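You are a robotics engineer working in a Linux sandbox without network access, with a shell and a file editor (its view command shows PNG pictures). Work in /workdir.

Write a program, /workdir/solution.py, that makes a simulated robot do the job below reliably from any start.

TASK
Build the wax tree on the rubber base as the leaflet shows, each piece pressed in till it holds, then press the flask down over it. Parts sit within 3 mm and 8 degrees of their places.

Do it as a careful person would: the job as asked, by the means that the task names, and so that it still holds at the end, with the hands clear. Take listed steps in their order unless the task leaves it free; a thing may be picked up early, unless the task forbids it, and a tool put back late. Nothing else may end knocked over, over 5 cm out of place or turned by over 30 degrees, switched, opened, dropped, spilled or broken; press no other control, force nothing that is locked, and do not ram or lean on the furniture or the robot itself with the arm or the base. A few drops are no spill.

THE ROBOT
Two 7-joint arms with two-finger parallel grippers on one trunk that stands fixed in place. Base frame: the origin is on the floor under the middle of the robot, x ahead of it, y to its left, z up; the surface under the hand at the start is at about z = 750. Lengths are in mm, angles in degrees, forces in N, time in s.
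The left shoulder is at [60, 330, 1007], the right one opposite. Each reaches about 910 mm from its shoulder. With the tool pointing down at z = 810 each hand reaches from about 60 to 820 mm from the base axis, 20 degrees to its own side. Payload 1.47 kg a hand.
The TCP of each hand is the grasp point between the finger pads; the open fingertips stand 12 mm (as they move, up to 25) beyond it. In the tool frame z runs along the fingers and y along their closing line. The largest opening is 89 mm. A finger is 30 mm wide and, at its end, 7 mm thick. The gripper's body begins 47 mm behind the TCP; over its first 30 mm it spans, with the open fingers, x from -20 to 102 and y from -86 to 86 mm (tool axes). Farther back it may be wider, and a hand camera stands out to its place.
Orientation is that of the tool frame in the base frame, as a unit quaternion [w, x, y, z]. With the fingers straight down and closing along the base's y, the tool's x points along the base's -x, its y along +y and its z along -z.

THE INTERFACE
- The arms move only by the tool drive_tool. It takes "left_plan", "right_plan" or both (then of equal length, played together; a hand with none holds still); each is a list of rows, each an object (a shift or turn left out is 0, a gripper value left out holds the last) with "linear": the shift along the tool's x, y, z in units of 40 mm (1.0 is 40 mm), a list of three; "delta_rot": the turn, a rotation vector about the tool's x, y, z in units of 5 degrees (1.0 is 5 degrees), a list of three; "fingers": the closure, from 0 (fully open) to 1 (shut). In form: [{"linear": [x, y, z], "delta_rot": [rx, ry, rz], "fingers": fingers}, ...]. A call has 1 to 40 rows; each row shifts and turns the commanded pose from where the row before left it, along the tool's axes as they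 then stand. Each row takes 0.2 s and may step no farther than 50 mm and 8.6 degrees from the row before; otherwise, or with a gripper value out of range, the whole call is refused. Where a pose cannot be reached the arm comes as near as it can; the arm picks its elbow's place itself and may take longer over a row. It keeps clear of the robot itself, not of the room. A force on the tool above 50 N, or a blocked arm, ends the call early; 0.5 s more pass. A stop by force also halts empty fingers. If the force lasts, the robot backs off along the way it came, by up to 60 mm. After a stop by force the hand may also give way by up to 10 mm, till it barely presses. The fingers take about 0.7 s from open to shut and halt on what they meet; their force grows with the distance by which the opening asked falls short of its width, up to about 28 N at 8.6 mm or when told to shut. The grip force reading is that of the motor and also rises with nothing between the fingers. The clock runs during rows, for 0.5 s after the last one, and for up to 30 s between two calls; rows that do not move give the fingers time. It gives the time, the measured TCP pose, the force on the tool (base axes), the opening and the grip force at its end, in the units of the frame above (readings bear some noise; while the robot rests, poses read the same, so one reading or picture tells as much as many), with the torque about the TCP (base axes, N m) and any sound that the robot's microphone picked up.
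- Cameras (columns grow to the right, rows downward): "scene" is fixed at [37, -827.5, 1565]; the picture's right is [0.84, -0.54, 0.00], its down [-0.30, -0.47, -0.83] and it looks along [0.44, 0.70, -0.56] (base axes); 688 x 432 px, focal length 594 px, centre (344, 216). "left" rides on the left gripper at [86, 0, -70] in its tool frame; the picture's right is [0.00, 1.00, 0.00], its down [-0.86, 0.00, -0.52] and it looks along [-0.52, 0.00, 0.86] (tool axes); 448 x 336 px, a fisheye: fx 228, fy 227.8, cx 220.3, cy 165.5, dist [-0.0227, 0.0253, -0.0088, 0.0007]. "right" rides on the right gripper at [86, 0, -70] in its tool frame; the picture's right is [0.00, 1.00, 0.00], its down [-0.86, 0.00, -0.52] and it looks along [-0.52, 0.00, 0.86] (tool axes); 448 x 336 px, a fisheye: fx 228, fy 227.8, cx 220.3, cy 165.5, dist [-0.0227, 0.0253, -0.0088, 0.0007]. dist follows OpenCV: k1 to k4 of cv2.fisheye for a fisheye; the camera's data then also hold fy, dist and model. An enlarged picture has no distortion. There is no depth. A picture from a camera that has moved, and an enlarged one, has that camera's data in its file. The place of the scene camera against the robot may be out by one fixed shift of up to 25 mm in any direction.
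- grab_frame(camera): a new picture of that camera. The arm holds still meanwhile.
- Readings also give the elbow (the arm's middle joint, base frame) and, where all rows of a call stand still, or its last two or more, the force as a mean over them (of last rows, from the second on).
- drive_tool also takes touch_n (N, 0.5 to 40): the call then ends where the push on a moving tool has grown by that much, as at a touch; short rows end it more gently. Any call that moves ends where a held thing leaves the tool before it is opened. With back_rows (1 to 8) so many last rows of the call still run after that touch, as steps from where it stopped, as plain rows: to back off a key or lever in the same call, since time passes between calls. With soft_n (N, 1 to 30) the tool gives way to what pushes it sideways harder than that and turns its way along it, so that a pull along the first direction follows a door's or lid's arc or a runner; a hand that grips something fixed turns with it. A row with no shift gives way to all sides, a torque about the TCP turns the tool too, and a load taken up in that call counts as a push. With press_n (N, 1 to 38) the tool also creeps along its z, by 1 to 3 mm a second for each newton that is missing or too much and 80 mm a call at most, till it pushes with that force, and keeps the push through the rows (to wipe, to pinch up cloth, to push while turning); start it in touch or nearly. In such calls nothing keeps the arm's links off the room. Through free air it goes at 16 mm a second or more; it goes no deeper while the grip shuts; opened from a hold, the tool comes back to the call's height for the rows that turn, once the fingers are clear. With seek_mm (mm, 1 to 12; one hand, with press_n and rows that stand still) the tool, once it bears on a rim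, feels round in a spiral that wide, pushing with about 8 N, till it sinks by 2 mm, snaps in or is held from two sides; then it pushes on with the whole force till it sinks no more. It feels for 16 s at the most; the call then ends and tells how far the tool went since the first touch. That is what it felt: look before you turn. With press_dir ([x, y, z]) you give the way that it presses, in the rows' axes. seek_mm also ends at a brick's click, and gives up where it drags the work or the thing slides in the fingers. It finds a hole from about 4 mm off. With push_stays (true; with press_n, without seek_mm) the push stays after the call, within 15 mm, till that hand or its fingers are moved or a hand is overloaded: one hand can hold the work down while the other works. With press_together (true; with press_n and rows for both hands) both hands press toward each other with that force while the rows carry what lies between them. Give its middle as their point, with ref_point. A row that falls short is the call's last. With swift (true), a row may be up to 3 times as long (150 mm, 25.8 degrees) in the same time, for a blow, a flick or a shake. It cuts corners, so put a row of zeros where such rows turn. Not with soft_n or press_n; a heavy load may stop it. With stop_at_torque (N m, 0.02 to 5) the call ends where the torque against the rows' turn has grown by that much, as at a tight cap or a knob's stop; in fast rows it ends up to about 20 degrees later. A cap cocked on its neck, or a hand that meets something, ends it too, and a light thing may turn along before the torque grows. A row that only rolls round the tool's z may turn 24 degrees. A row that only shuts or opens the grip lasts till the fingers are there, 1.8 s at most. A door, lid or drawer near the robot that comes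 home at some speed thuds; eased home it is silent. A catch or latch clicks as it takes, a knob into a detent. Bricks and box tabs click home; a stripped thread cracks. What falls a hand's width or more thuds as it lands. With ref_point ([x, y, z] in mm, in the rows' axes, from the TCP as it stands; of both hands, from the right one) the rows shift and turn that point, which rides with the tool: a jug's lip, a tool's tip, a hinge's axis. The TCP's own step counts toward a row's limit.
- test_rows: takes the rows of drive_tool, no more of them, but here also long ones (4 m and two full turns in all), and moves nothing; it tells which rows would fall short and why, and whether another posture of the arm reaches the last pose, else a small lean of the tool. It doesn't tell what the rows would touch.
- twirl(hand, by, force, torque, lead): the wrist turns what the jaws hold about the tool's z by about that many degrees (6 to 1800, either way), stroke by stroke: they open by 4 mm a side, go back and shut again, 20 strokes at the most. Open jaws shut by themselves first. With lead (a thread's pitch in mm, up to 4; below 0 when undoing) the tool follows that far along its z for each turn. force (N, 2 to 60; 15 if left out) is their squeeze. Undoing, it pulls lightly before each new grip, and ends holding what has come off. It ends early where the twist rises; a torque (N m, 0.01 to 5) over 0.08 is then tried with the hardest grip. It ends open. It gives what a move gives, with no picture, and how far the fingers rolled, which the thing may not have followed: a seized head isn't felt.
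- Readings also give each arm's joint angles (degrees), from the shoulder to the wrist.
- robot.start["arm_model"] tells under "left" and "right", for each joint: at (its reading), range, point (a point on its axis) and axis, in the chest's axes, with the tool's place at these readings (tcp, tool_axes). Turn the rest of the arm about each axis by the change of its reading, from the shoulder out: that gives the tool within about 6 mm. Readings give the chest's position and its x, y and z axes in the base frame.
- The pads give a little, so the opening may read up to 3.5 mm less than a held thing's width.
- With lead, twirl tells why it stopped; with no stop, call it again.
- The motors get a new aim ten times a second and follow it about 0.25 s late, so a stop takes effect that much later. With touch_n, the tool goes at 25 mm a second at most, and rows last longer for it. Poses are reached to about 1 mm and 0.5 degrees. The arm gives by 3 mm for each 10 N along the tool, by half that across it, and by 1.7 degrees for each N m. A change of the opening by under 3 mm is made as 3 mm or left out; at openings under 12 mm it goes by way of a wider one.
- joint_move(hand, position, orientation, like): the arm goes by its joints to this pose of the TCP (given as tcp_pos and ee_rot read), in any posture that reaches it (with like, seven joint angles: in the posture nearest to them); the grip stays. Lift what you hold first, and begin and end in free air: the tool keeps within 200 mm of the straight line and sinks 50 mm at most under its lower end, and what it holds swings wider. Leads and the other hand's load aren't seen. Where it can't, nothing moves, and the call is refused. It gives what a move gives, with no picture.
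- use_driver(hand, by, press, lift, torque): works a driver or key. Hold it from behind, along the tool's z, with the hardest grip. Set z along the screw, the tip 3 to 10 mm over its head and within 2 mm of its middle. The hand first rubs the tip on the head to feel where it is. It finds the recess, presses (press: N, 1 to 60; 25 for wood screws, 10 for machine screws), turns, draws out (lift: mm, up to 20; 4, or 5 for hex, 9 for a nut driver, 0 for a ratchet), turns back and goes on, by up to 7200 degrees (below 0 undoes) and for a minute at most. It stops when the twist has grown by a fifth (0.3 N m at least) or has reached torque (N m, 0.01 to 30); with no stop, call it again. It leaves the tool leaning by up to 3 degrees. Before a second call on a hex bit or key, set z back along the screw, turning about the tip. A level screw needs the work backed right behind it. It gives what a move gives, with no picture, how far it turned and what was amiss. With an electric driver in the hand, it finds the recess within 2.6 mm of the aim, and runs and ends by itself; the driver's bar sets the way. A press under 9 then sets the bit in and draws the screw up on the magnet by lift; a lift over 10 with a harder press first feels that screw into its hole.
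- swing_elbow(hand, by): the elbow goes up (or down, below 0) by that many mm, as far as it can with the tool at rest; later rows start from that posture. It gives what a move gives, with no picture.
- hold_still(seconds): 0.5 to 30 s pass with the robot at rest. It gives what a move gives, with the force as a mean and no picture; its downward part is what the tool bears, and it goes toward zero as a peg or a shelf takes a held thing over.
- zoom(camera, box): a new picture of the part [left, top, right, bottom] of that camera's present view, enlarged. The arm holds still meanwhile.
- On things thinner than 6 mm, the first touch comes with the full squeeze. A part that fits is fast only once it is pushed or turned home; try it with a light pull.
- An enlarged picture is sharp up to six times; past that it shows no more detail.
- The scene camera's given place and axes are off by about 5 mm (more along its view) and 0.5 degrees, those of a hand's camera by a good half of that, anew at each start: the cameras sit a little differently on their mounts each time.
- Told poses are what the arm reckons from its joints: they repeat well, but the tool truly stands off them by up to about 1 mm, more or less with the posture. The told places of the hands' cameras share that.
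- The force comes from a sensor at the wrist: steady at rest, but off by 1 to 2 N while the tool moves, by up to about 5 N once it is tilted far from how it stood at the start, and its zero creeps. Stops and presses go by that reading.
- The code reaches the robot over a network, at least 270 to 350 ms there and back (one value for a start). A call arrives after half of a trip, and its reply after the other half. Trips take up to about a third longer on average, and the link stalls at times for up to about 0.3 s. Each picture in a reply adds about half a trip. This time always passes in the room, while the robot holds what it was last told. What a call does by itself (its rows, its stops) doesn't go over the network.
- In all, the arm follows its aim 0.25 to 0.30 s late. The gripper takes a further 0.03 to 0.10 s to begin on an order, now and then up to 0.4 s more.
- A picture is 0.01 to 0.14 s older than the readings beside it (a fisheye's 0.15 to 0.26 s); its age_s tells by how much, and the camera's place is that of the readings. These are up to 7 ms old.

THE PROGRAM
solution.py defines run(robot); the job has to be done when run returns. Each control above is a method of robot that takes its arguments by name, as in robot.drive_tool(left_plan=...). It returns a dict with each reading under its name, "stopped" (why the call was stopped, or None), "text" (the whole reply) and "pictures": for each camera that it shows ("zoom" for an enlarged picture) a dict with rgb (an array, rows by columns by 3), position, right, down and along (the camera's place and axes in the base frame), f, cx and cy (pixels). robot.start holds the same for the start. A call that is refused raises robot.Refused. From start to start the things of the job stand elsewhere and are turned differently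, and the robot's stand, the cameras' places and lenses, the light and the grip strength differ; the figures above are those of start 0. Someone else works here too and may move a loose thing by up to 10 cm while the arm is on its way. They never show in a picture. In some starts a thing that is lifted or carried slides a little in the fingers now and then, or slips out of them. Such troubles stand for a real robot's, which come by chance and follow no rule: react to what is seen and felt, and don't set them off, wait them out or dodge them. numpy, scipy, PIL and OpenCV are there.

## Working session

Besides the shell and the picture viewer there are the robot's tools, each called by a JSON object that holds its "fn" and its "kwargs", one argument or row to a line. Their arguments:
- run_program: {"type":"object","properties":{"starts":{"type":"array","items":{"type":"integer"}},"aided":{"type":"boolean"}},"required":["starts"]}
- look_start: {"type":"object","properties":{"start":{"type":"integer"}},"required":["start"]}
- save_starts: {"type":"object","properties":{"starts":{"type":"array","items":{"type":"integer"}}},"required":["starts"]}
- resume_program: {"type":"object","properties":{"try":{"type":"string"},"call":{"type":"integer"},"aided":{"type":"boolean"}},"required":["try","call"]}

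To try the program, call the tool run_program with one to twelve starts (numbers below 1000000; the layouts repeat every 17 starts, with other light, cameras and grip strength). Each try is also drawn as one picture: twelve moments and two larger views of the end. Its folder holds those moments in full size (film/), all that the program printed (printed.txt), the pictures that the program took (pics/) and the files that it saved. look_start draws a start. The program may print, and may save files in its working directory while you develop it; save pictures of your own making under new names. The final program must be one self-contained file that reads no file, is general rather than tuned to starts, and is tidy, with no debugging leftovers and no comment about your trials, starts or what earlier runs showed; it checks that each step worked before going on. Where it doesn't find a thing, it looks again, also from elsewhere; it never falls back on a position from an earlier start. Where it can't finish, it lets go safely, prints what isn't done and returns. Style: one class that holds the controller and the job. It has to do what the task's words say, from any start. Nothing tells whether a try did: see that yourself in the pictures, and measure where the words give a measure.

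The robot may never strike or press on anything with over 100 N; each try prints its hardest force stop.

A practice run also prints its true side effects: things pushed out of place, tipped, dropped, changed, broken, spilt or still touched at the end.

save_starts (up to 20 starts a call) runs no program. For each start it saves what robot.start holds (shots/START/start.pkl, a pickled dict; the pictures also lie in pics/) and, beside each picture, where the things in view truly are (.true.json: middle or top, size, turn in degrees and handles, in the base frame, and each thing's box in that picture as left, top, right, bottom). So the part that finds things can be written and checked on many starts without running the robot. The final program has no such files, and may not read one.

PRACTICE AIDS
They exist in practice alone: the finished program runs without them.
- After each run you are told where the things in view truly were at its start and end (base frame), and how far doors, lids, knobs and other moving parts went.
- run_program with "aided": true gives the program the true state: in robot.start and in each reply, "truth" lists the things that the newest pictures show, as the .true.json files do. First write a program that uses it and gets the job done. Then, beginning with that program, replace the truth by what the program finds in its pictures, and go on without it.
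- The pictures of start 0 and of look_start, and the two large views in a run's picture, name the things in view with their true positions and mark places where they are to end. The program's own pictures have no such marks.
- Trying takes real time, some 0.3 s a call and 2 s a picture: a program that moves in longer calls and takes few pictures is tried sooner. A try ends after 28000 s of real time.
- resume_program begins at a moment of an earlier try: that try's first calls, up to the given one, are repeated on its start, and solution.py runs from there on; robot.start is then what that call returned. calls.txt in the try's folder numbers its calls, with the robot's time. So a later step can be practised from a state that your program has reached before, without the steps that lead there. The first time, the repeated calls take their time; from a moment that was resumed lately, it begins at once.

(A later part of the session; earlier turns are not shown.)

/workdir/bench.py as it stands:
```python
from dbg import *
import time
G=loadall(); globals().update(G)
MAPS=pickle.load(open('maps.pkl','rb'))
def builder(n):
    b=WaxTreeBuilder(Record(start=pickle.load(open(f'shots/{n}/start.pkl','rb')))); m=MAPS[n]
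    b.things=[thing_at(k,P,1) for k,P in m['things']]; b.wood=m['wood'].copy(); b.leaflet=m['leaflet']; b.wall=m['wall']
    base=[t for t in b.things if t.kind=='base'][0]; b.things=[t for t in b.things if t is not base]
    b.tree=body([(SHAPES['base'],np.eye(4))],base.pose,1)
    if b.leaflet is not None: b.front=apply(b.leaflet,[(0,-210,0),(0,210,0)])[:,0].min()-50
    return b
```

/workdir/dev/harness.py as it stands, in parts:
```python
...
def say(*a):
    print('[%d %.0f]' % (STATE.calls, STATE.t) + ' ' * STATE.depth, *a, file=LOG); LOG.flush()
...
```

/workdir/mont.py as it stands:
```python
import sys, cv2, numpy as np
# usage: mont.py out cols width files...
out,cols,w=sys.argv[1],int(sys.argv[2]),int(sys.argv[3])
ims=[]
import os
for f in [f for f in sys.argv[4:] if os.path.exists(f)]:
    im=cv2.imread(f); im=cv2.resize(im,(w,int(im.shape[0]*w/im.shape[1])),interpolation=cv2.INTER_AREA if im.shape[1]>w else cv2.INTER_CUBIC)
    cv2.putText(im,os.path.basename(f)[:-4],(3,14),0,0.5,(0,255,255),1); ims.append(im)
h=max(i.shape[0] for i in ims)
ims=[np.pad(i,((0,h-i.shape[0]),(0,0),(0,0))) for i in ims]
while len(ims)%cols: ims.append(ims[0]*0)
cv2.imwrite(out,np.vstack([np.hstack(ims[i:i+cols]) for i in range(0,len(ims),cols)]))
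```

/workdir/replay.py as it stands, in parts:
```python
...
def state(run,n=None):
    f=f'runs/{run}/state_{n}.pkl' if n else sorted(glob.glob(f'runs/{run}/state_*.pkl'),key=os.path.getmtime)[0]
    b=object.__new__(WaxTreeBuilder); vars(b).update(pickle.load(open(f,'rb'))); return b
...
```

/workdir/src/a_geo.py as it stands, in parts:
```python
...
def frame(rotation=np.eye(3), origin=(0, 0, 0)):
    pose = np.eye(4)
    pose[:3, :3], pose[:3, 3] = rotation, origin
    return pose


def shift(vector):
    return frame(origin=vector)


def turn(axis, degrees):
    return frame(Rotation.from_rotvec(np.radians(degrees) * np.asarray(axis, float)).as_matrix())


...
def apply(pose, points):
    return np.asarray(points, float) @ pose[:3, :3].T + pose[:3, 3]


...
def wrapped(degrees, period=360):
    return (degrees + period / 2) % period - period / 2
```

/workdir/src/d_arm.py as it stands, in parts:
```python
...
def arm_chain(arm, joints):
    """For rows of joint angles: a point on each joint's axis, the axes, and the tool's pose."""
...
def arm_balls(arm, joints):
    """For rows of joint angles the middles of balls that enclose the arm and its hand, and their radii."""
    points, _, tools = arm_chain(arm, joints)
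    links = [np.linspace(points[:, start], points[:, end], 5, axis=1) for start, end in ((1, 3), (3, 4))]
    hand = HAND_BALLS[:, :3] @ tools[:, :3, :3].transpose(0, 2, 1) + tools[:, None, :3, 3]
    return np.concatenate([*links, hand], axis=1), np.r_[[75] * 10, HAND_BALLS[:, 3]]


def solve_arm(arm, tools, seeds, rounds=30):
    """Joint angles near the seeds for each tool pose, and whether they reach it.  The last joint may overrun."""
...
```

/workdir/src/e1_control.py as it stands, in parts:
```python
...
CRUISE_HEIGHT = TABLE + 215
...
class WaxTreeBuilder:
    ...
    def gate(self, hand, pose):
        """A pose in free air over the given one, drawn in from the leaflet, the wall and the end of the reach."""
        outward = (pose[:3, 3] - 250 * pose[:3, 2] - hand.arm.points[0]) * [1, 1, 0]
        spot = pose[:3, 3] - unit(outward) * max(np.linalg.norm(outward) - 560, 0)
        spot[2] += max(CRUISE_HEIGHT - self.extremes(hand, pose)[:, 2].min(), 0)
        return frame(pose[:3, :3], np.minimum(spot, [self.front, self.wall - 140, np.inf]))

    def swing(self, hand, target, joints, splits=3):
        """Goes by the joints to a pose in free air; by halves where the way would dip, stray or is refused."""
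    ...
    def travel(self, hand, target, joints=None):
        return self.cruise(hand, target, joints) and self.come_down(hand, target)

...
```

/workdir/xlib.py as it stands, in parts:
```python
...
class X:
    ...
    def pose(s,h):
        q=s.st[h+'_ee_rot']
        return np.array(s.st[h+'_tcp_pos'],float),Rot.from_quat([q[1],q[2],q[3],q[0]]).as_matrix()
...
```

```bash
cd /workdir; cat src/b_shapes.py src/c_vision2.py
```

```text
# ---------------------------------------------------------------- shapes (z up the axis; rings lie in y-z)

TABLE = 750.0
BOARD_HEIGHT = 14.0
RING_CENTRE = 23.7
RING_RADIUS = 10.2
CUP_CIRCLE = 27.0
CUP_HEIGHT = 14.5
PEG_DEPTH = 9.0
FLASK_RADIUS = 44.5
FLASK_LENGTH = 150.0
FLASK_ENDS = [np.eye(4), shift(FLASK_LENGTH * Z) @ turn(X, 180)]
FLASK_BAND = 22.0
FLASK_HOLES = 14
FLASK_HOLE_PITCH = 21.2
LEAFLET_WIDTH = 420.0
LEAFLET_LEAN = 20.0
LEAFLET_BOX = np.array([(-8, -215, -5), (5, 215, 310)])


def lathed(profile, sides=20):
    """The corners of a solid of revolution with this (radius, height) profile."""
    angles = np.linspace(0, 2 * np.pi, sides, endpoint=False)
    return np.array([(r * np.cos(a), r * np.sin(a), z) for r, z in profile for a in angles])


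def thinned(points, spacing):
    return points[np.unique(np.round(points / spacing), axis=0, return_index=True)[1]]


def lathed_skin(profile, spacing):
    """Points all over a surface of revolution."""
    rings = [spot for start, end in zip(profile, profile[1:])
             for spot in np.linspace(start, end, int(np.hypot(*np.subtract(end, start)) / spacing) + 2)]
    return np.vstack([lathed([spot], int(2 * np.pi * spot[0] / spacing) + 1) for spot in rings])


def solid(colour, pieces, skin=None, period=1):
    """A shape made of convex pieces, the same after each period of turn; a gripper has to keep clear of its skin."""
    ends = np.cumsum([len(piece) for piece in pieces])
    if skin is None:
        edges = np.vstack([piece[ConvexHull(piece).simplices[:, pair]] for piece in pieces for pair in ([0, 1], [1, 2], [2, 0])])
        skin = thinned(np.linspace(edges[:, 0], edges[:, 1], 20).reshape(-1, 3), 1.8)
    return Record(colour=colour, points=np.vstack(pieces), skin=skin, period=period, middle=np.vstack(pieces)[:, 2].max() / 2 * Z,
                  pieces=[np.arange(end - len(piece), end) for end, piece in zip(ends, pieces)])


def sunk(shape, depth):
    """What shows of a shape whose lower end is in a hole."""
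    return Record(**{**vars(shape), 'points': np.maximum(shape.points, [-np.inf, -np.inf, depth])})


def tier_shape(colour, shoulder, top):
    pieces = [lathed([(7.28, 0), (7.28, 12)]), lathed([(6.42, 12), (6.42, shoulder - 0.5), (5.9, shoulder)]), lathed(top)]
    cup = lathed([(4.67, 0), (4.67, CUP_HEIGHT)]) + CUP_CIRCLE * X
    arm = lathed([(2.63, 5), (2.63, CUP_CIRCLE - 2)], 10)[:, ::-1] + 2.9 * Z
    return solid(colour, pieces + [apply(turn(Z, 72 * k), piece) for k in range(5) for piece in (cup, arm)], period=72)


def ring_shape(colour, bore, sections, extras=()):
    """A ring on its peg; a section is its angle from the peg, half width, outer radius and bevel."""
    def section(angle):
        half, outer, bevel = (np.interp(abs(angle), *np.array(sections).T[[0, column]]) for column in (1, 2, 3))
        way = np.array([0, np.sin(np.radians(angle)), -np.cos(np.radians(angle))])
        return [side * x * X + r * way + RING_CENTRE * Z
                for side in (1, -1) for x, r in ((half, bore), (half, outer - bevel), (0.4 * half, outer))]
    angles = np.linspace(-180, 180, 17 if len(sections) > 6 else 25)
    pieces = [np.array(section(start) + section(end)) for start, end in zip(angles, angles[1:])]
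    return solid(colour, pieces + [lathed([(1.05, 0), (1.75, 0.8), (1.75, RING_CENTRE - 9.5)], 12), *extras], period=180)


def box_corners(low, high):
    return np.array([(x, y, z) for x in (low[0], high[0]) for y in (low[1], high[1]) for z in (low[2], high[2])], float)


SHAPES = {
    'base': solid('black', [lathed([(51.9, 0), (51.9, 21.2)], 48), lathed([(19, 6), (8, 24)])],
                  lathed_skin([(52, 0), (52, 21.2), (45, 21.2), (45, 6), (19, 6), (8, 24), (4, 24)], 3)),
    'stem': solid('red', [lathed([(2.75, 0), (3.9, 1), (3.9, 16.5)]),
                          lathed([(5.65, 16.5), (6.25, 17.1), (6.25, 29.4), (5.65, 30)]),
                          lathed([(3.9, 30), (3.9, 39), (2.75, 40)])]),
    'red tier': tier_shape('red', 46.4, [(3.93, 46.4), (3.93, 55.2), (3.1, 56)]),
    'yellow tier': tier_shape('yellow', 38, [(4.7, 38), (4.7, 46.2)]),
    'band': ring_shape('green', 8.75, [(22.5 * k, 2.7, 10.8 if k % 2 else 10.0, 0.25) for k in range(9)]),
    'signet': ring_shape('blue', 8.55, [(0, 1.3, 10.2, 0.45), (90, 1.4, 10.2, 0.5), (120, 1.65, 10.3, 0.5),
                                        (150, 3.2, 11.45, 0.3), (180, 4.95, 10.85, 0.3)],
                         [box_corners((-1.8, -1.8, 34), (1.8, 1.8, 36.8))]),
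    'dome': ring_shape('pink', 8.36, [(0, 1.6, 10.2, 0.3), (45, 1.7, 10.2, 0.3), (90, 2.2, 10.35, 0.5),
                                      (120, 3.3, 10.75, 0.5), (150, 5.4, 11.35, 1.1), (180, 6.0, 11.7, 1.1)]),
    'flask': solid('grey', [lathed([(FLASK_RADIUS, 0), (FLASK_RADIUS, FLASK_LENGTH)], 48)],
                   lathed_skin([(FLASK_RADIUS, 0), (FLASK_RADIUS, FLASK_LENGTH)], 5)),
}


# ---------------------------------------------------------------- finding things

# How each kind of thing can lie: its tilt, and the height of what it rests on.
RESTING = {'stem': [(90, 0)], 'signet': [(85, 0)], 'dome': [(82, 0)], 'band': [(0, 5), (88, 0)],
           'red tier': [(0, 0), (0, BOARD_HEIGHT), (-110, 0)], 'yellow tier': [(0, 0), (0, BOARD_HEIGHT), (-114, 0)]}


def pixel_grid(view, spacing=1):
    rows, columns = np.mgrid[:view.size[0]:spacing, :view.size[1]:spacing]
    return np.dstack([columns, rows]) + (spacing - 1) / 2


def screen_off(view, screens):
    """Adds screens to a view, and notes which of its pixels are still free of them."""
    view.screens = view.screens + screens
    spots = at_height(view, pixel_grid(view, 4), TABLE + 10)
    hidden = screened(view, spots.reshape(-1, 3)).reshape(spots.shape[:2])
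    view.free = cv2.resize(np.uint8(hidden), view.size[::-1], interpolation=cv2.INTER_NEAREST) == 0


def middle(thing):
    return apply(thing.pose, thing.shape.middle)


def laid(kind, spot, yaw, tilt, support=0):
    """The pose of a thing that rests with its middle over a spot."""
    pose = turn(Z, yaw) @ turn(Y, tilt)
    shape = SHAPES[kind]
    return shift([*(spot - apply(pose, shape.middle))[:2], TABLE + support - apply(pose, shape.points)[:, 2].min()]) @ pose


def thing_at(kind, pose, doubt):
    showing = sunk(SHAPES[kind], PEG_DEPTH) if kind == 'band' and pose[2, 2] > 0.7 else SHAPES[kind]
    return Record(kind=kind, shape=SHAPES[kind], score=0.0, seat=None, **vars(body([(showing, np.eye(4))], pose, doubt)))


def patches(view, colour):
    """The patches of a colour that have the size of a part, as masks."""
    scale = project(view, at_height(view, np.array(view.size[::-1]) / 2, TABLE))[1] / view.f
    share = likeness(view, colour) * view.free
    coloured = share > {'blue': 0.15, 'yellow': 0.2}.get(colour, 0.4)
    gap = 12 if colour == 'yellow' else 4
    count, labels = cv2.connectedComponents(cv2.dilate(np.uint8(coloured), np.ones((int(gap / scale) + 1,) * 2)))
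    masks = (coloured & (labels == label) for label in range(1, count))
    return [mask for mask in masks if 25 < mask.sum() * scale ** 2 < 3000 and share[mask].max() > 0.6
            and mask[2:-2, 2:-2].sum() == mask.sum()]


def recognise(view, colour, patch):
    """The thing of that colour whose silhouette best explains a patch of the picture, with its score."""
    def centre(mask):
        moments = cv2.moments(np.uint8(mask), True)
        return np.array([moments['m10'], moments['m01']]) / max(moments['m00'], 1)

    def overlap(mask):
        return np.count_nonzero(mask & patch) / np.count_nonzero((mask & view.free) | patch)

    seen, things = centre(patch), []
    for kind, tilt, support in ((kind, *way) for kind in RESTING if SHAPES[kind].colour == colour for way in RESTING[kind]):
        shape, guesses = SHAPES[kind], []
        height = apply(laid(kind, np.zeros(3), 0, tilt, support), shape.middle)[2]
        spot = at_height(view, seen, height)
        for yaw in np.arange(0, 360 if tilt else shape.period, 15):
            pose = laid(kind, spot, yaw, tilt, support)
            mask, slide = paint(view, [(shape, pose)])[0] > 0, 0
            for _ in range(3):
                step = np.int32(np.round(seen - centre(mask & view.free)))
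                mask, slide = np.roll(mask, step, axis=(1, 0)), slide + step
            guesses.append((overlap(mask), shift(at_height(view, seen + slide, height) - spot) @ pose))
        lean = 15 if 'tier' in kind else 4
        for share, pose in sorted(guesses, key=lambda guess: -guess[0])[:3]:
            thing = thing_at(kind, pose, (5, 5, lean / 3, lean, lean, 15))
            if share > 0.2:
                fit([thing], [view], (5, 4, 3, 2, 1.2))
                thing.score = overlap(paint(view, [(shape, thing.pose)])[0] > 0) * (0.5 + 0.5 * thing.match)
            things.append(thing)
    return max(things, key=lambda thing: thing.score)


def edge_field(view):
    """For each pixel how much darker it is than its surroundings, and its edge's strength along a doubled angle."""
    tone = np.dstack([np.log(view.light + 20), 4 * view.hue])
    across, down = (cv2.Sobel(tone, cv2.CV_32F, *order, scale=1 / 8) for order in ((1, 0), (0, 1)))
    strength = (across ** 2 + down ** 2).sum(axis=2) + 0.02 ** 2
    dark = np.clip(cv2.GaussianBlur(tone[..., 0], (0, 0), view.f / 40) - tone[..., 0], -0.1, 0.3) / 0.2
    field = np.dstack([dark, (across ** 2 - down ** 2).sum(axis=2) / strength, 2 * (across * down).sum(axis=2) / strength])
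    return np.float32(field * view.free[..., None])


def flask_scores(view, field, poses):
    """How well each pose of the flask fits: by the edges along its rims and sides, and by its rows of holes."""
    eye = np.einsum('nij,ni->nj', poses[:, :3, :3], view.pose[:3, 3] - poses[:, :3, 3])
    bearing = np.arctan2(eye[:, 1], eye[:, 0])[:, None]
    spread = np.arccos(FLASK_RADIUS / np.maximum(np.hypot(eye[:, 0], eye[:, 1]), FLASK_RADIUS))[:, None]

    def pixels(angle, height):
        local = np.stack(np.broadcast_arrays(FLASK_RADIUS * np.cos(angle), FLASK_RADIUS * np.sin(angle), height), axis=-1)
        return project(view, local @ poses[:, :3, :3].transpose(0, 2, 1) + poses[:, None, :3, 3])[0]

    def values(places):
        return sample(field, places) * in_picture(view, places)[..., None]

    def edge(line):
        way = np.diff(line, axis=1) @ np.array([1, 1j])
        return -np.mean(values((line[:, 1:] + line[:, :-1]) / 2)[..., 1:] @ np.array([1, -1j]) * np.exp(2j * np.angle(way)), axis=1).real

    near = bearing + spread * np.linspace(-0.95, 0.95, 30)
    far = bearing + np.pi + (np.pi - spread) * np.linspace(-0.95, 0.95, 40)
    facing = sum(edge(pixels(bearing + side * spread, np.linspace(0, FLASK_LENGTH, 25))) for side in (1, -1))
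    inside = 0
    for end, band, opens in ((0, FLASK_BAND, eye[:, 2] < 0), (FLASK_LENGTH, FLASK_LENGTH - FLASK_BAND, eye[:, 2] > FLASK_LENGTH)):
        facing += edge(pixels(near, end)) + 0.5 * edge(pixels(near, band))
        inside += opens * edge(pixels(far, end))
    round_about = bearing + 0.7 * spread * np.linspace(-1, 1, 30)
    dark = sum(values(pixels(round_about, FLASK_LENGTH / 2 + row * FLASK_HOLE_PITCH))[..., 0] for row in range(-2, 3))
    holes = np.abs(np.mean((dark - dark.mean(axis=1, keepdims=True)) * np.exp(1j * FLASK_HOLES * round_about), axis=1))
    return (np.minimum(spread[:, 0], 1) * facing + inside) / 5, holes / 2


def fit_flask(view, field, pose, doubt, pivot=None, axes=np.eye(3)):
    """Narrows a cloud of poses, spread by doubt about a pivot or the flask's middle, down to the one that fits best."""
    doubt = np.add(doubt, 1e-4)
    random, mean, spread = np.random.default_rng(0), np.zeros(6), np.diag(doubt ** 2)
    centre = apply(pose, SHAPES['flask'].middle)
    pivot, scale = centre if pivot is None else pivot, project(view, centre)[1] / view.f
    for _ in range(9):
        changes = random.multivariate_normal(mean, spread, 300)
        spins = Rotation.from_rotvec(changes[:, 3:] @ axes.T, degrees=True).as_matrix()
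        poses = np.tile(pose, (len(changes), 1, 1))
        poses[:, :3, :3], poses[:, :3, 3] = spins @ pose[:3, :3], pivot + changes[:, :3] @ axes.T + spins @ (pose[:3, 3] - pivot)
        blurred = cv2.GaussianBlur(field, (0, 0), np.clip(0.15 * np.sqrt(np.trace(spread)) / scale, 1, 6))
        edges, holes = flask_scores(view, blurred, poses)
        best = np.argsort(0.002 * np.sum((changes / doubt) ** 2, axis=1) - edges - holes)[:25]
        spread, mean = np.cov(changes[best].T) + 0.1 * spread, changes[best].mean(axis=0)
    flask = thing_at('flask', poses[best[0]], doubt)
    flask.match, flask.score = edges[best[0]], edges[best[0]] * holes[best[0]] ** 0.25
    return flask


def find_flask(view):
    """The flask: lying where grey specks are thickest in the picture, or standing where it fits best."""
    field = edge_field(view)
    scale = (view.pose[2, 3] - TABLE - 70) / view.f
    spots = at_height(view, pixel_grid(view), TABLE + FLASK_LENGTH / 2)
    over_table = np.all((spots > MAP[0, 0] + 100 * X) & (spots < MAP[-1, -1] + 100 * Z), axis=2)
    smooth = cv2.GaussianBlur(field[..., 0], (0, 0), 2.5 / scale)
    bends = [cv2.Sobel(smooth, cv2.CV_32F, *order) for order in ((2, 0), (0, 2), (1, 1))]
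    specks = np.maximum(-(bends[0] + bends[1]) - np.hypot(bends[0] - bends[1], 2 * bends[2]), 0)
    specks = cv2.GaussianBlur(specks * cv2.erode(likeness(view, 'grey'), np.ones((5, 5))), (0, 0), 25 / scale) * over_table
    spot = spots.reshape(-1, 3)[specks.argmax()]
    spot = spot + 25 * unit(spot - view.pose[:3, 3])
    best = max((fit_flask(view, field, laid('flask', spot, yaw, 90), (10, 10, 0, 0, 0, 10)) for yaw in range(0, 180, 30)),
               key=lambda flask: flask.score)
    flasks = [fit_flask(view, field, best.pose @ shift(row * FLASK_HOLE_PITCH * Z), best.doubt / 3) for row in (-1, 0, 1)]
    standing = np.array([shift([x, y, TABLE]) for x, y, _ in [spot, *spots[::6, ::6][over_table[::6, ::6]]]])
    edges, holes = flask_scores(view, cv2.GaussianBlur(field, (0, 0), 2.5), standing)
    for _ in range(4):
        pose = standing[np.argmax(edges * holes ** 0.25)]
        edges[np.linalg.norm((standing - pose)[:, :3, 3], axis=1) < 30] = 0
        flasks.append(fit_flask(view, field, pose, (6, 6, 0, 0, 0, 0)))
    return max(flasks, key=lambda flask: flask.score)


def brightness_steps(views, spots, way):
    """How much brighter the table plane looks just beyond each spot than just before it."""
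    total, count = 0, 0
    for view in views:
        before, beyond = (project(view, spots + reach * way)[0] for reach in (-4, 5))
        shown = np.prod([in_picture(view, pixels) * sample(np.float32(view.free), pixels) for pixels in (before, beyond)], axis=0)
        total += shown * np.clip(np.log((sample(view.light, beyond) + 5) / (sample(view.light, before) + 5)), -0.3, 0.3)
        count += shown
    return total / np.maximum(count, 1)


def find_leaflet(views):
    """The pose of the middle of the leaflet's lower edge, x pointing into it; None where it doesn't show."""
    best, found = 0.08, None
    depths, sides = np.arange(520, 1000, 3.0), np.arange(-500, 800, 5.0)
    for yaw in range(-30, 31, 2):
        spots = apply(turn(Z, yaw), np.dstack(np.broadcast_arrays(depths[:, None], sides, TABLE)))
        steps = cv2.blur(np.float32(brightness_steps(views, spots, turn(Z, yaw)[:3, 0])), (int(LEAFLET_WIDTH / 5), 1),
                         borderType=cv2.BORDER_CONSTANT)
        if steps.max() > best:
            best, found = steps.max(), shift(spots.reshape(-1, 3)[steps.argmax()]) @ turn(Z, yaw)
    return found


def find_wall(views):
    """The y of the table's left edge, where the wall stands, or of as much of the table as shows."""
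    sides = np.arange(440, 640, 2.0)
    spots = np.dstack(np.broadcast_arrays(np.arange(500, 880, 5.0), sides[:, None], TABLE))
    steps = np.percentile(brightness_steps(views, spots, Y), 25, axis=1)
    return sides[steps.argmax()] - 4 if steps.max() > 0.08 else sides[-1]


MAP_CELL = 3.0
MAP = np.dstack(np.broadcast_arrays(np.arange(200, 950, MAP_CELL)[:, None], np.arange(-450, 680, MAP_CELL), TABLE + BOARD_HEIGHT))


def find_base(view):
    """The base, where a black disc of its size shows best on the table."""
    pixels = project(view, MAP)[0]
    shown = in_picture(view, pixels) * sample(np.float32(view.free), pixels)
    black = shown * sample(likeness(view, 'black'), pixels)
    radius = MAP_CELL * np.hypot(*np.mgrid[-24:25, -24:25])
    inside, around = (np.float32(zone / zone.sum()) for zone in (radius < 50, (radius > 58) & (radius < 72)))
    disc = cv2.filter2D(black, -1, inside) - cv2.filter2D(black + 0.7 * (1 - shown), -1, around)
    base = thing_at('base', shift(MAP.reshape(-1, 3)[disc.argmax()] - BOARD_HEIGHT * Z), (5, 5, 0.3, 0.1, 0.1, 0))
    fit([base], [view], (8, 5, 3, 2, 1.2))
    base.score = disc.max() * base.match
    return base


def wood_in(view):
    """For each cell of the map how much a board shows there, and whether the cell is in view."""
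    top, foot = project(view, MAP)[0], project(view, MAP - BOARD_HEIGHT * Z)[0]
    shown = in_picture(view, top) * in_picture(view, foot) * sample(np.float32(view.free), top) > 0.9
    return shown * np.minimum(sample(likeness(view, 'wood'), top), sample(likeness(view, 'wood'), foot)), shown


def board_cells(wood):
    """The cells of the map that the boards cover, filled in where things stand on them."""
    solid_wood = cv2.morphologyEx(np.uint8(wood > 0.35), cv2.MORPH_OPEN, np.ones((5, 5)))
    cells = np.zeros(wood.shape, np.uint8)
    for contour in cv2.findContours(solid_wood, cv2.RETR_EXTERNAL, cv2.CHAIN_APPROX_SIMPLE)[0]:
        if cv2.contourArea(contour) * MAP_CELL ** 2 > 1500:
            cv2.fillConvexPoly(cells, cv2.convexHull(contour), 1)
    return cells > 0
```

```bash
cd /workdir; ls runs/029* | head -30; cat lg.sh; cat dev/harness.py; cat t_flask.py
```

```text
runs/029_start24:
calls.txt
film
film.png
log.txt
log2.txt
o0051.jpg
o0053.jpg
o0058.jpg
o0062.jpg
o0079.jpg
o0081.jpg
o0086.jpg
o0095.jpg
o0096.jpg
o0098.jpg
o0099.jpg
o0101.jpg
o0102.jpg
o0105.jpg
o0106.jpg
o0109.jpg
o0118.jpg
o0120.jpg
o0127.jpg
o0137.jpg
o0139.jpg
o0143.jpg
o0155.jpg
o0157.jpg
#!/bin/bash
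# ./lg.sh RUN -> compact log
grep -v "fit \|touch row\|lower \|lift True\|pick True\|insert True\|=== \|heard: snap\|twist True\|press True" /workdir/runs/$1/log.txt | cut -c1-${2:-190}


import time, pickle, traceback, sys
np.set_printoptions(precision=1, suppress=True, linewidth=170)
LOG = open('log.txt', 'w'); LOG2 = open('log2.txt', 'w')
STATE = Record(t=0, n=0, truth=[], pics=0, save=True, calls=0, depth=0)
def say(*a):
    print('[%d %.0f]' % (STATE.calls, STATE.t) + ' ' * STATE.depth, *a, file=LOG); LOG.flush()
def overlay_save(view, placed, tag, back=0):
    k = 2
    im = cv2.resize(view.rgb[:, :, ::-1].copy(), None, fx=k, fy=k, interpolation=cv2.INTER_CUBIC)
    for o in (outlines(view, placed) if placed else []):
        if len(o[0]):
            for u, v in project(view, o[0])[0]: cv2.circle(im, (int((u + .5) * k), int((v + .5) * k)), 1, (255, 255, 0), -1)
    cv2.putText(im, tag, (130, 28), 0, .9, (0, 255, 255), 2)
    cv2.imwrite('o%04d.jpg' % (STATE.calls + back), im, [1, 85])
def watch(robot):
    for name in ('drive_tool', 'joint_move', 'zoom', 'grab_frame', 'hold_still', 'swing_elbow'):
        def wrap(f, name=name):
            def g(**k):
                try: r = f(**k)
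                except robot.Refused as e:
                    say('!! REFUSED', name, str(e)[:300]); raise
                STATE.calls += 1; STATE.splits = 0; STATE.t = r.get('time_s', STATE.t); STATE.last = r
                print(STATE.calls, name, *['%s %s o%s F%s M%s' % (h[0], r[h + '_tcp_pos'], r[h + '_opening'], r[h + '_contact_force'], r[h + '_moment']) for h in ('left', 'right') if h + '_tcp_pos' in r and (h + '_plan' in k or k.get('hand') == h)], k.get('press_n', ''), file=LOG2, flush=True)
                if r.get('truth'): STATE.truth = r['truth']
                if r.get('stopped'):
                    s = r['stopped']; say(*(('touch', s[11:17]) if 'as much as was asked' in s else ('!! stopped', name, s[:160])))
                if k.get('seek_mm'): say('SEEK', r['text'][:r['text'].find('time_s')][-300:].replace('\n', ' '))
                for line in r.get('text', '').split('\n'):
                    if 'sound' in line.lower() or 'heard' in line.lower(): say(line[:200], k.get('press_n', ''), [(x, r[x]) for x in r if 'hear' in x or 'sound' in x])
                return r
            return g
        setattr(robot, name, wrap(getattr(robot, name)))
def describe(t):
    return '%s %s tilt %.0f s%.2f m%.2f' % (t.kind, middle(t), angle_between(t.pose[:3, 2], Z), t.score, t.match)
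_fit = fit
def fit(bodies, views, reaches=(3, 2, 1.2, 0.7, 0.5)):
    who = sys._getframe(1).f_code.co_name
    if who == 'fit_tree': who = sys._getframe(2).f_code.co_name
    before = [b.pose for b in bodies]
    _fit(bodies, views, reaches)
    if who == 'note_grip': LOG2.write('guess m%.2f s%.0f %s' % (bodies[0].match, bodies[0].support, (difference(before[0], bodies[0].pose).reshape(2, 3) @ bodies[0].axes).ravel()) + '\n')
    elif who not in ('recognise', 'calibrate', 'search_tree', 'find_base') and any(b.doubt.any() for b in bodies):
        if STATE.save:
            for k, v in enumerate(views): overlay_save(v, [(s, b.pose @ p) for b in bodies for s, p in b.parts], who, k + 1 - len(views))
        say('fit', who, *['| m%.2f n%d s%.0f %s' % (b.match, b.count, b.support, ' '.join('%.1f' % x for x in (difference(p, b.pose).reshape(2, 3) @ b.axes).ravel())) for b, p in zip(bodies, before) if b.doubt.any()])
def trace(b, *names):
    for name in names:
        def wrap(f, name=name):
            def g(*a, **k):
                t = time.time(); STATE.depth += 1; r = f(*a, **k); STATE.depth -= 1
                h = [x for x in a if any(x is y for y in b.hands)] or [x.hand for x in a if hasattr(x, 'hand')]
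                extra = '%s %s o%.1f F%s' % (h[0].name[0], h[0].pose[:3, 3], h[0].opening, h[0].force) if h else ''
                if h and h[0].load and b.tree and name in ('lower', 'push', 'sits'):
                    extra += ' tip%s' % (inverse(b.tree.pose) @ h[0].pose @ h[0].load.grip)[:3, 3]
                if name == 'watch': w = b.other(a[0]); extra = '%s eye %s' % (w.station, (w.pose @ CAMERA)[:3, 3] - (a[1] @ a[0].load.grip)[:3, 3])
                if name == 'survey': extra = 'missing %d wall %.0f front %.0f' % (len(b.wanted()) - len(b.things), b.wall, b.front)
                if name == 'locate' and r: extra = describe(r)
                if name == 'push': extra += ' %d N' % a[1]
                if name == 'route':
                    extra = a[0].kind + ('' if r is None else ' drag %s %s' % (r.hand.name, r.way) if r.aim == 'drag' else ' %s %s %s %s room %.1f %.1f ease %.0f z%s take%s put%s' % (r.aim, r.seat, r.choose.__name__, r.hand.name, r.room, r.there, r.comfort, (r.goal @ inverse(a[0].pose) @ r.grasp.tool)[:3, 2], np.int32(r.taking), np.int32(r.putting)))
                say(name, '!! False' if r is not None and not isinstance(r, Record) and not r and name not in ('lower', 'twist') else r if isinstance(r, (bool, np.bool_, str, type(None))) else '', extra, '(%.0fs)' % (time.time() - t))
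                return r
            return g
        setattr(b, name, wrap(getattr(b, name)))
def checkpoints(b):
    def wrap(f):
        def g(*a):
            if len(b.snags) >= globals().get('MOST_SNAGS', 9): raise RuntimeError('snags')
            pickle.dump({k: v for k, v in vars(b).items() if k != 'robot' and not callable(v)}, open('state_%d.pkl' % STATE.calls, 'wb'))
            say('=== part', len(b.tree.parts) if b.tree else 0, a[0]); return f(*a)
        return g
    b.locate = wrap(b.locate)
def grips(b):
    def wrap(f):
        def g(hand, held, views):
            before = hand.load.grip; r = f(hand, held, views); d = difference(before, hand.load.grip)
            if held.match < 0.5 or not r or np.abs(d / [2, 2, 2, 6, 6, 6]).max() > 1: say('GRIP', r if r else '!! lost', 'm%.2f' % held.match, d)
            return r
        return g
    b.note_grip = wrap(b.note_grip)
TRACED = 'route locate survey pick lift twist insert press lower set_down move search_tree recover push sits watch drag press_flask'.split()
def run(robot):
    watch(robot)
    try:
        if 'RESUME' in globals():
            b = object.__new__(WaxTreeBuilder); vars(b).update(pickle.loads(RESUME[1])); b.robot = robot; STATE.calls = RESUME[0]
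        else: b = WaxTreeBuilder(robot)
        trace(b, *[n for n in TRACED if hasattr(b, n)]); checkpoints(b); grips(b)
        if 'experiment' in globals(): experiment(b)
        else: b.build()
        h = b.hands[0]; c = apply(b.tree.pose, 90 * Z)
        if b.overlook(h, c, aside=130): b.look(h, c, 300)
    except Exception:
        say('!! ERROR', 'snags' if 'Error: snags' in traceback.format_exc() else traceback.format_exc()[-700:])
    say('END')
from bench import *
from multiprocessing import Pool
import sys
def one(n):
    b=builder(n); t0=time.time(); out='S%d base%s '%(n,np.int32(b.tree.pose[:2,3]))
    for kind in BUILD_ORDER[1:-1]: b.tree.parts.append((SHAPES[kind],b.seat(len(b.tree.parts))))
    b.things=[t for t in b.things if t.kind=='flask']; t=b.things[0]
    out+='flask%s h%.0f:'%(np.int32(middle(t)[:2]),heading(t.pose[:3,2]))
    for k in range(3):
        p=b.route(t)
        if p is None: out+=' STUCK'; break
        out+=' %s %s (%.1f,%.1f,e%.0f) z%s'%(p.aim,p.hand.name,p.room,p.there,p.comfort,p.grasp.tool[:3,2].round(1))
        if p.aim=='home': break
        t.pose=p.goal; out+=' at%s'%np.int32(middle(t)[:2])
    return out+' %.0fs'%(time.time()-t0)
if __name__=='__main__':
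    with Pool(2) as P:
        for r in P.imap(one,[int(a) for a in sys.argv[1:]] or range(17)): print(r)
```

```bash
cd /workdir; ./lg.sh 029_start24 260 | tail -32; ./lg.sh 029_start25 260 | tail -22
```

```text
[963 1862]  pick !! False l [ 358.1  -17.2 1033.4] o16.1 F[ 0.3 -0.1  0.7] (7s)
[963 1862] move !! False l [ 358.1  -17.2 1033.4] o16.1 F[ 0.3 -0.1  0.7] (7s)
[963 1862] recover None l [ 358.1  -17.2 1033.4] o16.1 F[ 0.3 -0.1  0.7] (0s)
[970 1875] locate  flask [391.6 -99.8 794.5] tilt 90 s0.78 m0.79 (7s)
[970 1875] route  flask table None grasps left room 6.0 6.0 ease 24 z[-0. -0. -1.] take[ 88  55   0  88 -71 102  41] put[ 21 -13   0 142   0  51  96] (1s)
[975 1888]   !! REFUSED joint_move it found no way there; nothing moved
[976 1891]   !! REFUSED joint_move it found no way there; nothing moved
[977 1893]   !! REFUSED joint_move it found no way there; nothing moved
[978 1895]   !! REFUSED joint_move it found no way there; nothing moved
[978 1895]  pick !! False l [ 365.4  -16.3 1034. ] o16.1 F[0.4 0.1 0.1] (6s)
[978 1895] move !! False l [ 365.4  -16.3 1034. ] o16.1 F[0.4 0.1 0.1] (6s)
[978 1895] recover None l [ 365.4  -16.3 1034. ] o16.1 F[0.4 0.1 0.1] (0s)
[985 1908] locate  flask [392.  -99.7 794.5] tilt 90 s0.64 m0.63 (8s)
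[985 1908] route  flask table None grasps left room 6.0 6.0 ease 24 z[ 0. -0. -1.] take[  88   52    0   94  -70  101 -106] put[ 24 -12   0 141   0  51 -50] (1s)
[990 1920]   !! REFUSED joint_move it found no way there; nothing moved
[991 1923]   !! REFUSED joint_move it found no way there; nothing moved
[992 1925]   !! REFUSED joint_move it found no way there; nothing moved
[993 1927]   !! REFUSED joint_move it found no way there; nothing moved
[993 1927]  pick !! False l [ 357.3  -18.  1032.9] o16.1 F[0.  0.3 0. ] (6s)
[993 1927] move !! False l [ 357.3  -18.  1032.9] o16.1 F[0.  0.3 0. ] (6s)
[993 1927] recover None l [ 357.3  -18.  1032.9] o16.1 F[0.  0.3 0. ] (0s)
[1000 1941] locate  flask [391.6 -99.9 794.5] tilt 90 s0.77 m0.79 (8s)
[1000 1941] route  flask table None grasps left room 6.0 6.0 ease 24 z[-0. -0. -1.] take[ 88  53   0  92 -71 101  57] put[ 23 -13   0 142   0  51 113] (1s)
[1005 1954]   !! REFUSED joint_move it found no way there; nothing moved
[1006 1957]   !! REFUSED joint_move it found no way there; nothing moved
[1007 1959]   !! REFUSED joint_move it found no way there; nothing moved
[1008 1961]   !! REFUSED joint_move it found no way there; nothing moved
[1008 1961]  pick !! False l [ 361.5  -17.7 1024. ] o16.1 F[0.3 0.  0.2] (8s)
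[1008 1961] move !! False l [ 361.5  -17.7 1024. ] o16.1 F[0.3 0.  0.2] (8s)
[1008 1961] recover None l [ 361.5  -17.7 1024. ] o16.1 F[0.3 0.  0.2] (0s)
[1008 1961] !! ERROR snags
[1008 1961] END
[941 1817] move !! False l [ 508.   -73.1 1052.5] o15.9 F[-1.6 -0.6 -1.1] (7s)
[941 1817] recover None l [ 508.   -73.1 1052.5] o15.9 F[-1.6 -0.6 -1.1] (0s)
[946 1827] locate  flask [ 534.5 -254.2  794.5] tilt 90 s0.75 m0.73 (6s)
[946 1827] route  flask table None grasps left room 6.0 6.0 ease 23 z[ 0. -0. -1.] take[  73   54   -1   89 -108   76 -123] put[ 30   1   0 125   0  52 -59] (1s)
[949 1836]   !! REFUSED joint_move it found no way there; nothing moved
[950 1839]   !! REFUSED joint_move it found no way there; nothing moved
[951 1841]   !! REFUSED joint_move it found no way there; nothing moved
[952 1843]   !! REFUSED joint_move it found no way there; nothing moved
[952 1843]  pick !! False l [ 510.4  -85.1 1044.3] o15.9 F[-1.6 -0.8 -0.5] (5s)
[952 1843] move !! False l [ 510.4  -85.1 1044.3] o15.9 F[-1.6 -0.8 -0.5] (5s)
[952 1843] recover None l [ 510.4  -85.1 1044.3] o15.9 F[-1.6 -0.8 -0.5] (0s)
[957 1853] locate  flask [ 533.6 -254.3  794.5] tilt 90 s0.66 m0.68 (7s)
[957 1853] route  flask table None grasps left room 6.0 6.0 ease 23 z[-0. -0. -1.] take[  74   55   -1   87 -108   75   40] put[ 28   1   0 126   0  52 103] (1s)
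[960 1864]   !! REFUSED joint_move it found no way there; nothing moved
[961 1867]   !! REFUSED joint_move it found no way there; nothing moved
[962 1869]   !! REFUSED joint_move it found no way there; nothing moved
[963 1871]   !! REFUSED joint_move it found no way there; nothing moved
[963 1871]  pick !! False l [ 511.4  -91.8 1052.1] o15.9 F[-1.6 -0.9 -0.8] (6s)
[963 1871] move !! False l [ 511.4  -91.8 1052.1] o15.9 F[-1.6 -0.9 -0.8] (6s)
[963 1871] recover None l [ 511.4  -91.8 1052.1] o15.9 F[-1.6 -0.9 -0.8] (0s)
[963 1871] !! ERROR snags
[963 1871] END
```

```bash
cd /workdir; cat bench.py; cat t_plan.py; cat replay.py; grep -h "REFUSED" runs/02[5-9]*/log.txt | cut -c1-200 | sed 's/^\[[^]]*\] *//' | sort | uniq -c | sort -rn | head
```

```text
from dbg import *
import time
G=loadall(); globals().update(G)
MAPS=pickle.load(open('maps.pkl','rb'))
def builder(n):
    b=WaxTreeBuilder(Record(start=pickle.load(open(f'shots/{n}/start.pkl','rb')))); m=MAPS[n]
    b.things=[thing_at(k,P,1) for k,P in m['things']]; b.wood=m['wood'].copy(); b.leaflet=m['leaflet']; b.wall=m['wall']
    base=[t for t in b.things if t.kind=='base'][0]; b.things=[t for t in b.things if t is not base]
    b.tree=body([(SHAPES['base'],np.eye(4))],base.pose,1)
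    if b.leaflet is not None: b.front=apply(b.leaflet,[(0,-210,0),(0,210,0)])[:,0].min()-50
    return b
from bench import *
from multiprocessing import Pool
import sys
def one(n):
    b=builder(n); t0=time.time(); hd=b.best_heading(); b.tree.pose=b.tree.pose@turn(Z,hd); out=['S%d h%d'%(n,hd)]
    for kind in BUILD_ORDER[1:-1]:
        t=min([t for t in b.things if t.kind==kind],key=lambda t:np.linalg.norm(middle(t)[:2]-WORK_SPOT)); s=kind[:2]+':'
        for k in range(4):
            p=b.route(t)
            if p is None: s+='STUCK%s'%np.int32(middle(t)[:2]); break
            if p.aim=='drag': s+='D%s%s'%(p.hand.name[0].upper(),np.int32(p.way[:2])); t.pose=shift(p.way)@t.pose; continue
            top=p.aim=='seat' and p.goal[2,3]>865 and kind!='dome'
            s+=('T' if top else p.aim[0])+p.hand.name[0].upper()+{'grasps':'','rough_grasps':'~','end_grasps':'!'}[p.choose.__name__]
            if min(p.room,p.there)<1.5 or p.comfort<8: s+='(%.1f,%.1f,e%.0f)'%(p.room,p.there,p.comfort)
            if p.aim=='home': break
            t.pose=p.goal; t.seat=p.seat
            if t.seat: t.pose=shift((1.5-(8 if kind=='stem' else 3))*Z)@t.pose
        out.append(s); b.things=[u for u in b.things if u is not t]
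        b.tree.parts.append((SHAPES[kind],b.seat(len(b.tree.parts))))
    return ' '.join(out)+' %.0fs'%(time.time()-t0)
if __name__=='__main__':
    with Pool(2) as P:
        for r in P.imap(one,[int(a) for a in sys.argv[1:]] or range(17)): print(r)
from dbg import *
import glob, json, os
G=loadall(); globals().update(G)
np.set_printoptions(precision=2,suppress=True,linewidth=160)
def state(run,n=None):
    f=f'runs/{run}/state_{n}.pkl' if n else sorted(glob.glob(f'runs/{run}/state_*.pkl'),key=os.path.getmtime)[0]
    b=object.__new__(WaxTreeBuilder); vars(b).update(pickle.load(open(f,'rb'))); return b
def view_of(run,num,hand,opening=88.8):
    f=f'runs/{run}/pics/{num:03d}_zoom'; p=json.load(open(f+'.json')); p['rgb']=cv2.imread(f+'.png')[:,:,::-1].copy()
    told=frame(Rotation.from_matrix(np.c_[p['right'],p['down'],p['along']]).as_matrix(),p['position'])
    v=make_view(p,told@hand.mount,hand.balance); v.tool=told@inverse(CAMERA); screen_off(v,hand_screens(v.tool,opening,6)); return v
    112 !! REFUSED joint_move it found no way there; nothing moved
```

```bash
cd /workdir; cat > /tmp/t.py <<'E'
from replay import *
for run in ('029_start24','029_start25'):
    f=sorted(glob.glob(f'runs/{run}/state_*.pkl'),key=lambda s:int(s.split('_')[-1][:-4]))[-1]
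    b=state(run,int(f.split('_')[-1][:-4]))
    L,R=b.hands
    print(run,'R',R.pose[:3,3],R.joints,R.station)
    for j in ([88,55,0,88,-71,102,41],[73,54,-1,89,-108,76,-123]):
        j=np.array([j],float)
        p,_,t=arm_chain(L.arm,j); print(' elbow',p[0,3],'wrist',p[0,5],'tcp',t[0,:3,3],t[0,:3,2])
        g=b.gate(L,t[0]); jj=solve_arm(L.arm,g[None],j)[0]; p,_,t=arm_chain(L.arm,jj); print(' gate',jj[0],p[0,3],p[0,5],t[0,:3,3])
        for q in (j,jj):
            (own,r),(oth,_)=arm_balls(L.arm,q),arm_balls(R.arm,R.joints[None])
            d=(np.linalg.norm(own[:,:,None]-oth,axis=3)-r[:,None]-r)[0]; print('  apart',d.min(),np.unravel_index(d.argmin(),d.shape))
E
PYTHONPATH=.:$PYTHONPATH python3 /tmp/t.py; grep -h "^\[.*route" runs/02[5-9]*/log.txt | grep -o "\(left\|right\) room.*take\[[^]]*\]" | sed 's/room.*take//' | tr -d '[]' | awk '{a=($1=="left")?$2:$2; print $1, int(a/10)*10}' | sort | uniq -c | sort -k2,2 -k3,3n
```

```text
029_start24 R [ 329.9 -370.1 1026.2] [ 38.2 -51.3 -31.7 140.9 -24.3  86.   18.8] parked
 elbow [  69.43   59.99 1131.99] wrist [  78.71 -207.91  905.11] tcp [ 319.97 -146.61  836.41] [ 0.91  0.41 -0.03]
 gate [ 88.85  28.9   -0.2   99.22 -74.08 106.88  26.48] [  63.95  142.44 1238.08] [  71.42 -174.8  1087.62] [ 318.86 -126.38 1031.77]
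  apart 10.068638370716343 (np.int64(9), np.int64(0))
  apart -35.90543874565533 (np.int64(10), np.int64(0))
 elbow [ 139.21   74.02 1136.7 ] wrist [ 223.21 -180.59  909.85] tcp [ 465.24 -245.44  847.31] [ 1.   -0.09  0.  ]
 gate [  72.28   30.57   -0.83   98.64 -105.08   71.76 -136.65] [ 119.88  145.18 1232.51] [ 220.36 -152.74 1076.03] [ 461.19 -231.07 1025.45]
  apart 91.66589034503869 (np.int64(9), np.int64(0))
  apart 9.48494606726156 (np.int64(12), np.int64(15))
029_start25 R [ 329.8 -370.3 1025.6] [-57.5 -52.8  33.  141.   25.9  86.8 -37.6] parked
 elbow [  69.43   60.01 1132.12] wrist [  78.76 -207.78  905.31] tcp [ 319.98 -146.44  836.44] [ 0.91  0.41 -0.03]
 gate [ 88.86  28.92  -0.2   99.2  -74.09 106.88  26.47] [  63.94  142.37 1238.16] [  71.46 -174.75 1087.77] [ 318.86 -126.3  1031.77]
  apart 10.174228819626592 (np.int64(9), np.int64(0))
  apart -70.59611752166185 (np.int64(10), np.int64(1))
 elbow [ 139.21   74.03 1136.82] wrist [ 223.22 -180.45  910.05] tcp [ 465.23 -245.33  847.57] [ 1.   -0.09  0.  ]
 gate [  72.28   30.62   -0.84   98.63 -105.09   71.77 -136.62] [ 119.93  145.   1232.49] [ 220.38 -152.71 1075.89] [ 461.2  -231.05 1025.35]
  apart 91.76125746771606 (np.int64(9), np.int64(0))
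  apart 9.758317692659801 (np.int64(12), np.int64(15))
      1 left -60
      3 left -50
      3 left -40
      7 left -20
     12 left -10
     44 left 0
     75 left 10
     88 left 20
     75 left 30
     15 left 40
      4 left 50
      6 left 60
     13 left 70
      7 left 80
      3 right -10
      2 right 0
      4 right 10
      4 right 20
      3 right 30
      1 right 40
      2 right 50
      1 right 70
```

```bash
cd /workdir; ls runs/029_start25/film | head -20; python3 mont.py v/m.jpg 2 800 runs/029_start25/film/$(ls runs/029_start25/film | tail -1) runs/029_start24/film/$(ls runs/029_start24/film | tail -1) runs/029_start25/film/$(ls runs/029_start25/film | head -1) start0/pics/000_scene.png
```

```text
00_0s.png
01_51s.png
02_109s.png
03_183s.png
04_302s.png
05_475s.png
06_653s.png
07_895s.png
08_1106s.png
09_1362s.png
10_1592s.png
11_1871s.png
```

View /workdir/v/m.jpg

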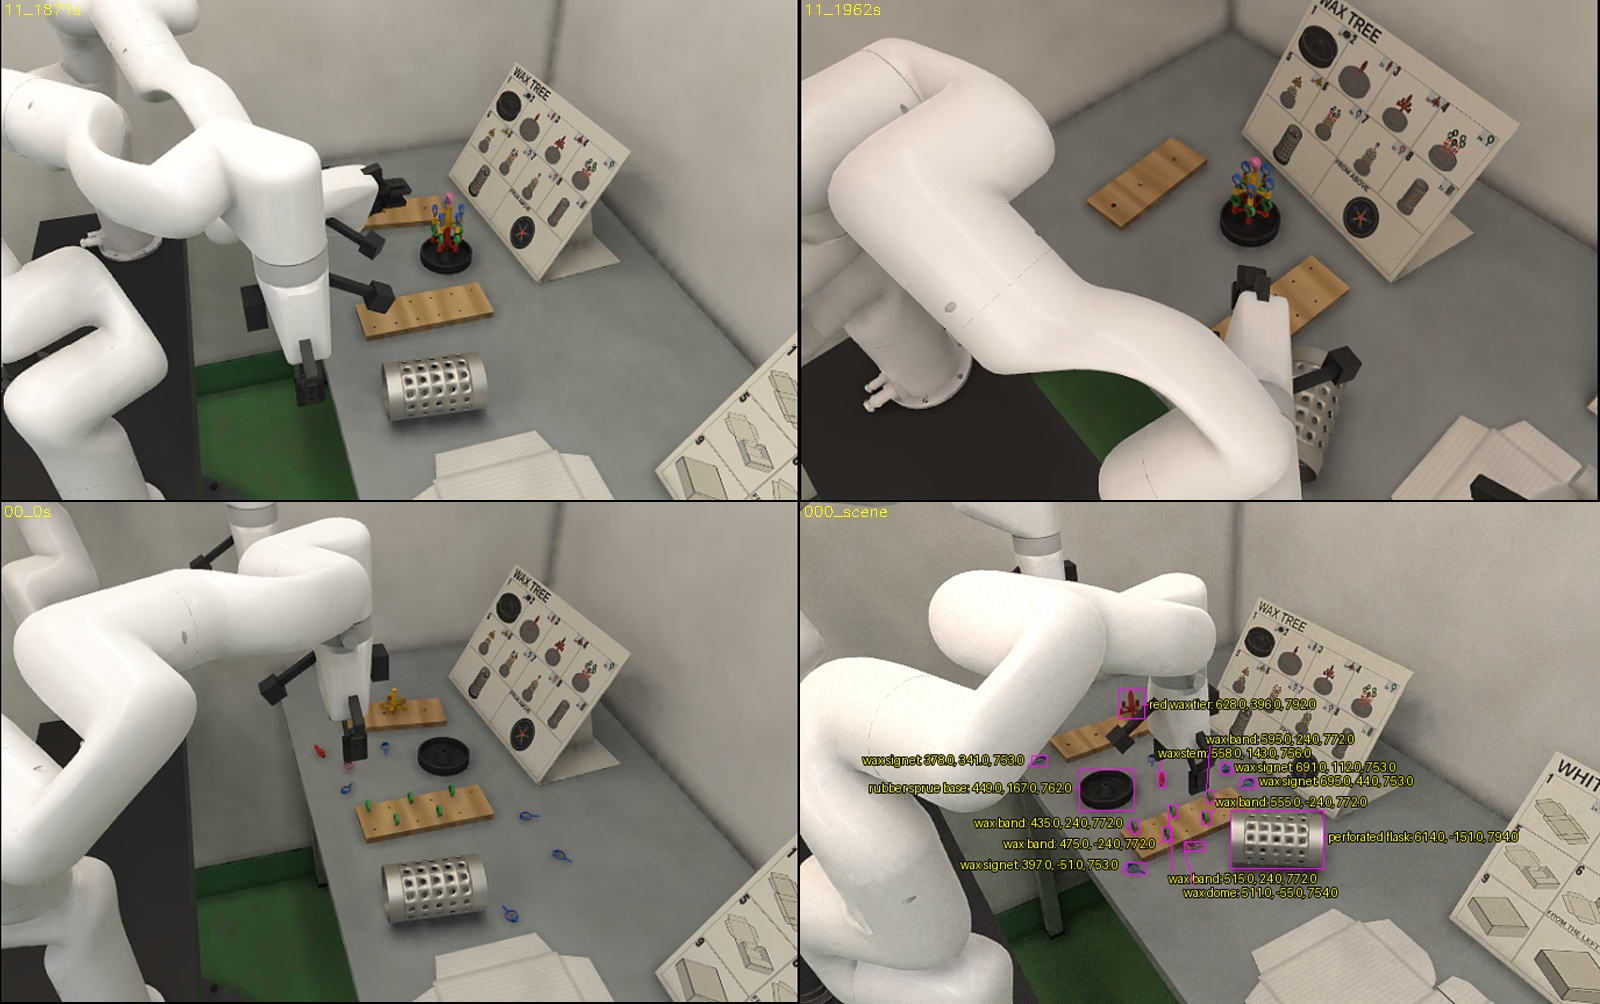

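```bash
cd /workdir; cat > dev/near.py <<'E'

def experiment(b):
    L, R = b.hands
    b.wall = 480
    for park in ((200, -620), (330, -370)):
        say('park', b.travel(R, shift((*park, CRUISE_HEIGHT + 60)) @ turn(X, 180)), R.joints)
        for bearing, yaw in ((80, 24), (45, 0), (20, -20)):
            for dist in (300, 260, 230, 200, 170, 145):
                wrist = np.array([60, -330, 1085.]) + apply(turn(Z, bearing), dist * X)
                rot = (turn(Z, yaw) @ frame(np.c_[-Y, -Z, X]))[:3, :3]
                best = None
                for roll in (0, 90, 180, 270):
                    tool = frame(rot, wrist + 265 * rot[:, 2] - 55 * Z) @ turn(Z, roll)
                    if tool[2, 0] > 0.9:
                        j = solve_arm(L.arm, tool[None], [[80, 30, 0, 99, -90, 90, 0]])[0]; j[:, 6] = wrapped(j[:, 6]); best = tool, j[0]
                tool, j = best
                ok = b.swing(L, tool, j, 0)
                (own, r), (oth, _) = arm_balls(L.arm, j[None]), arm_balls(R.arm, R.joints[None])
                d = (np.linalg.norm(own[:, :, None] - oth, axis=3) - r[:, None] - r)[0]
                w = arm_chain(L.arm, j[None])[0][0, 5]
                text = ''
                if ok:
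                    rows = [{'linear': (-L.pose[2, :3] * 30 / 40).tolist()}] * 6
                    text = b.robot.test_rows(left_plan=rows)['text'][:200].replace('\n', ' ')
                say(park, bearing, dist, 'wrist', np.int32(w), int(np.hypot(w[0] - 60, w[1] + 330)), ok, 'apart %.0f' % d.min(), [int(i) for i in np.unravel_index(d.argmin(), d.shape)], text)
                if not ok: break
        b.park(L)
    raise RuntimeError('snags')
E
./mk.sh dev/harness.py dev/near.py; cat mk.sh
```

```text
#!/bin/bash
# ./mk.sh [dev file]  -> solution.py
cd /workdir; cat src/*.py "$@" > solution.py
```

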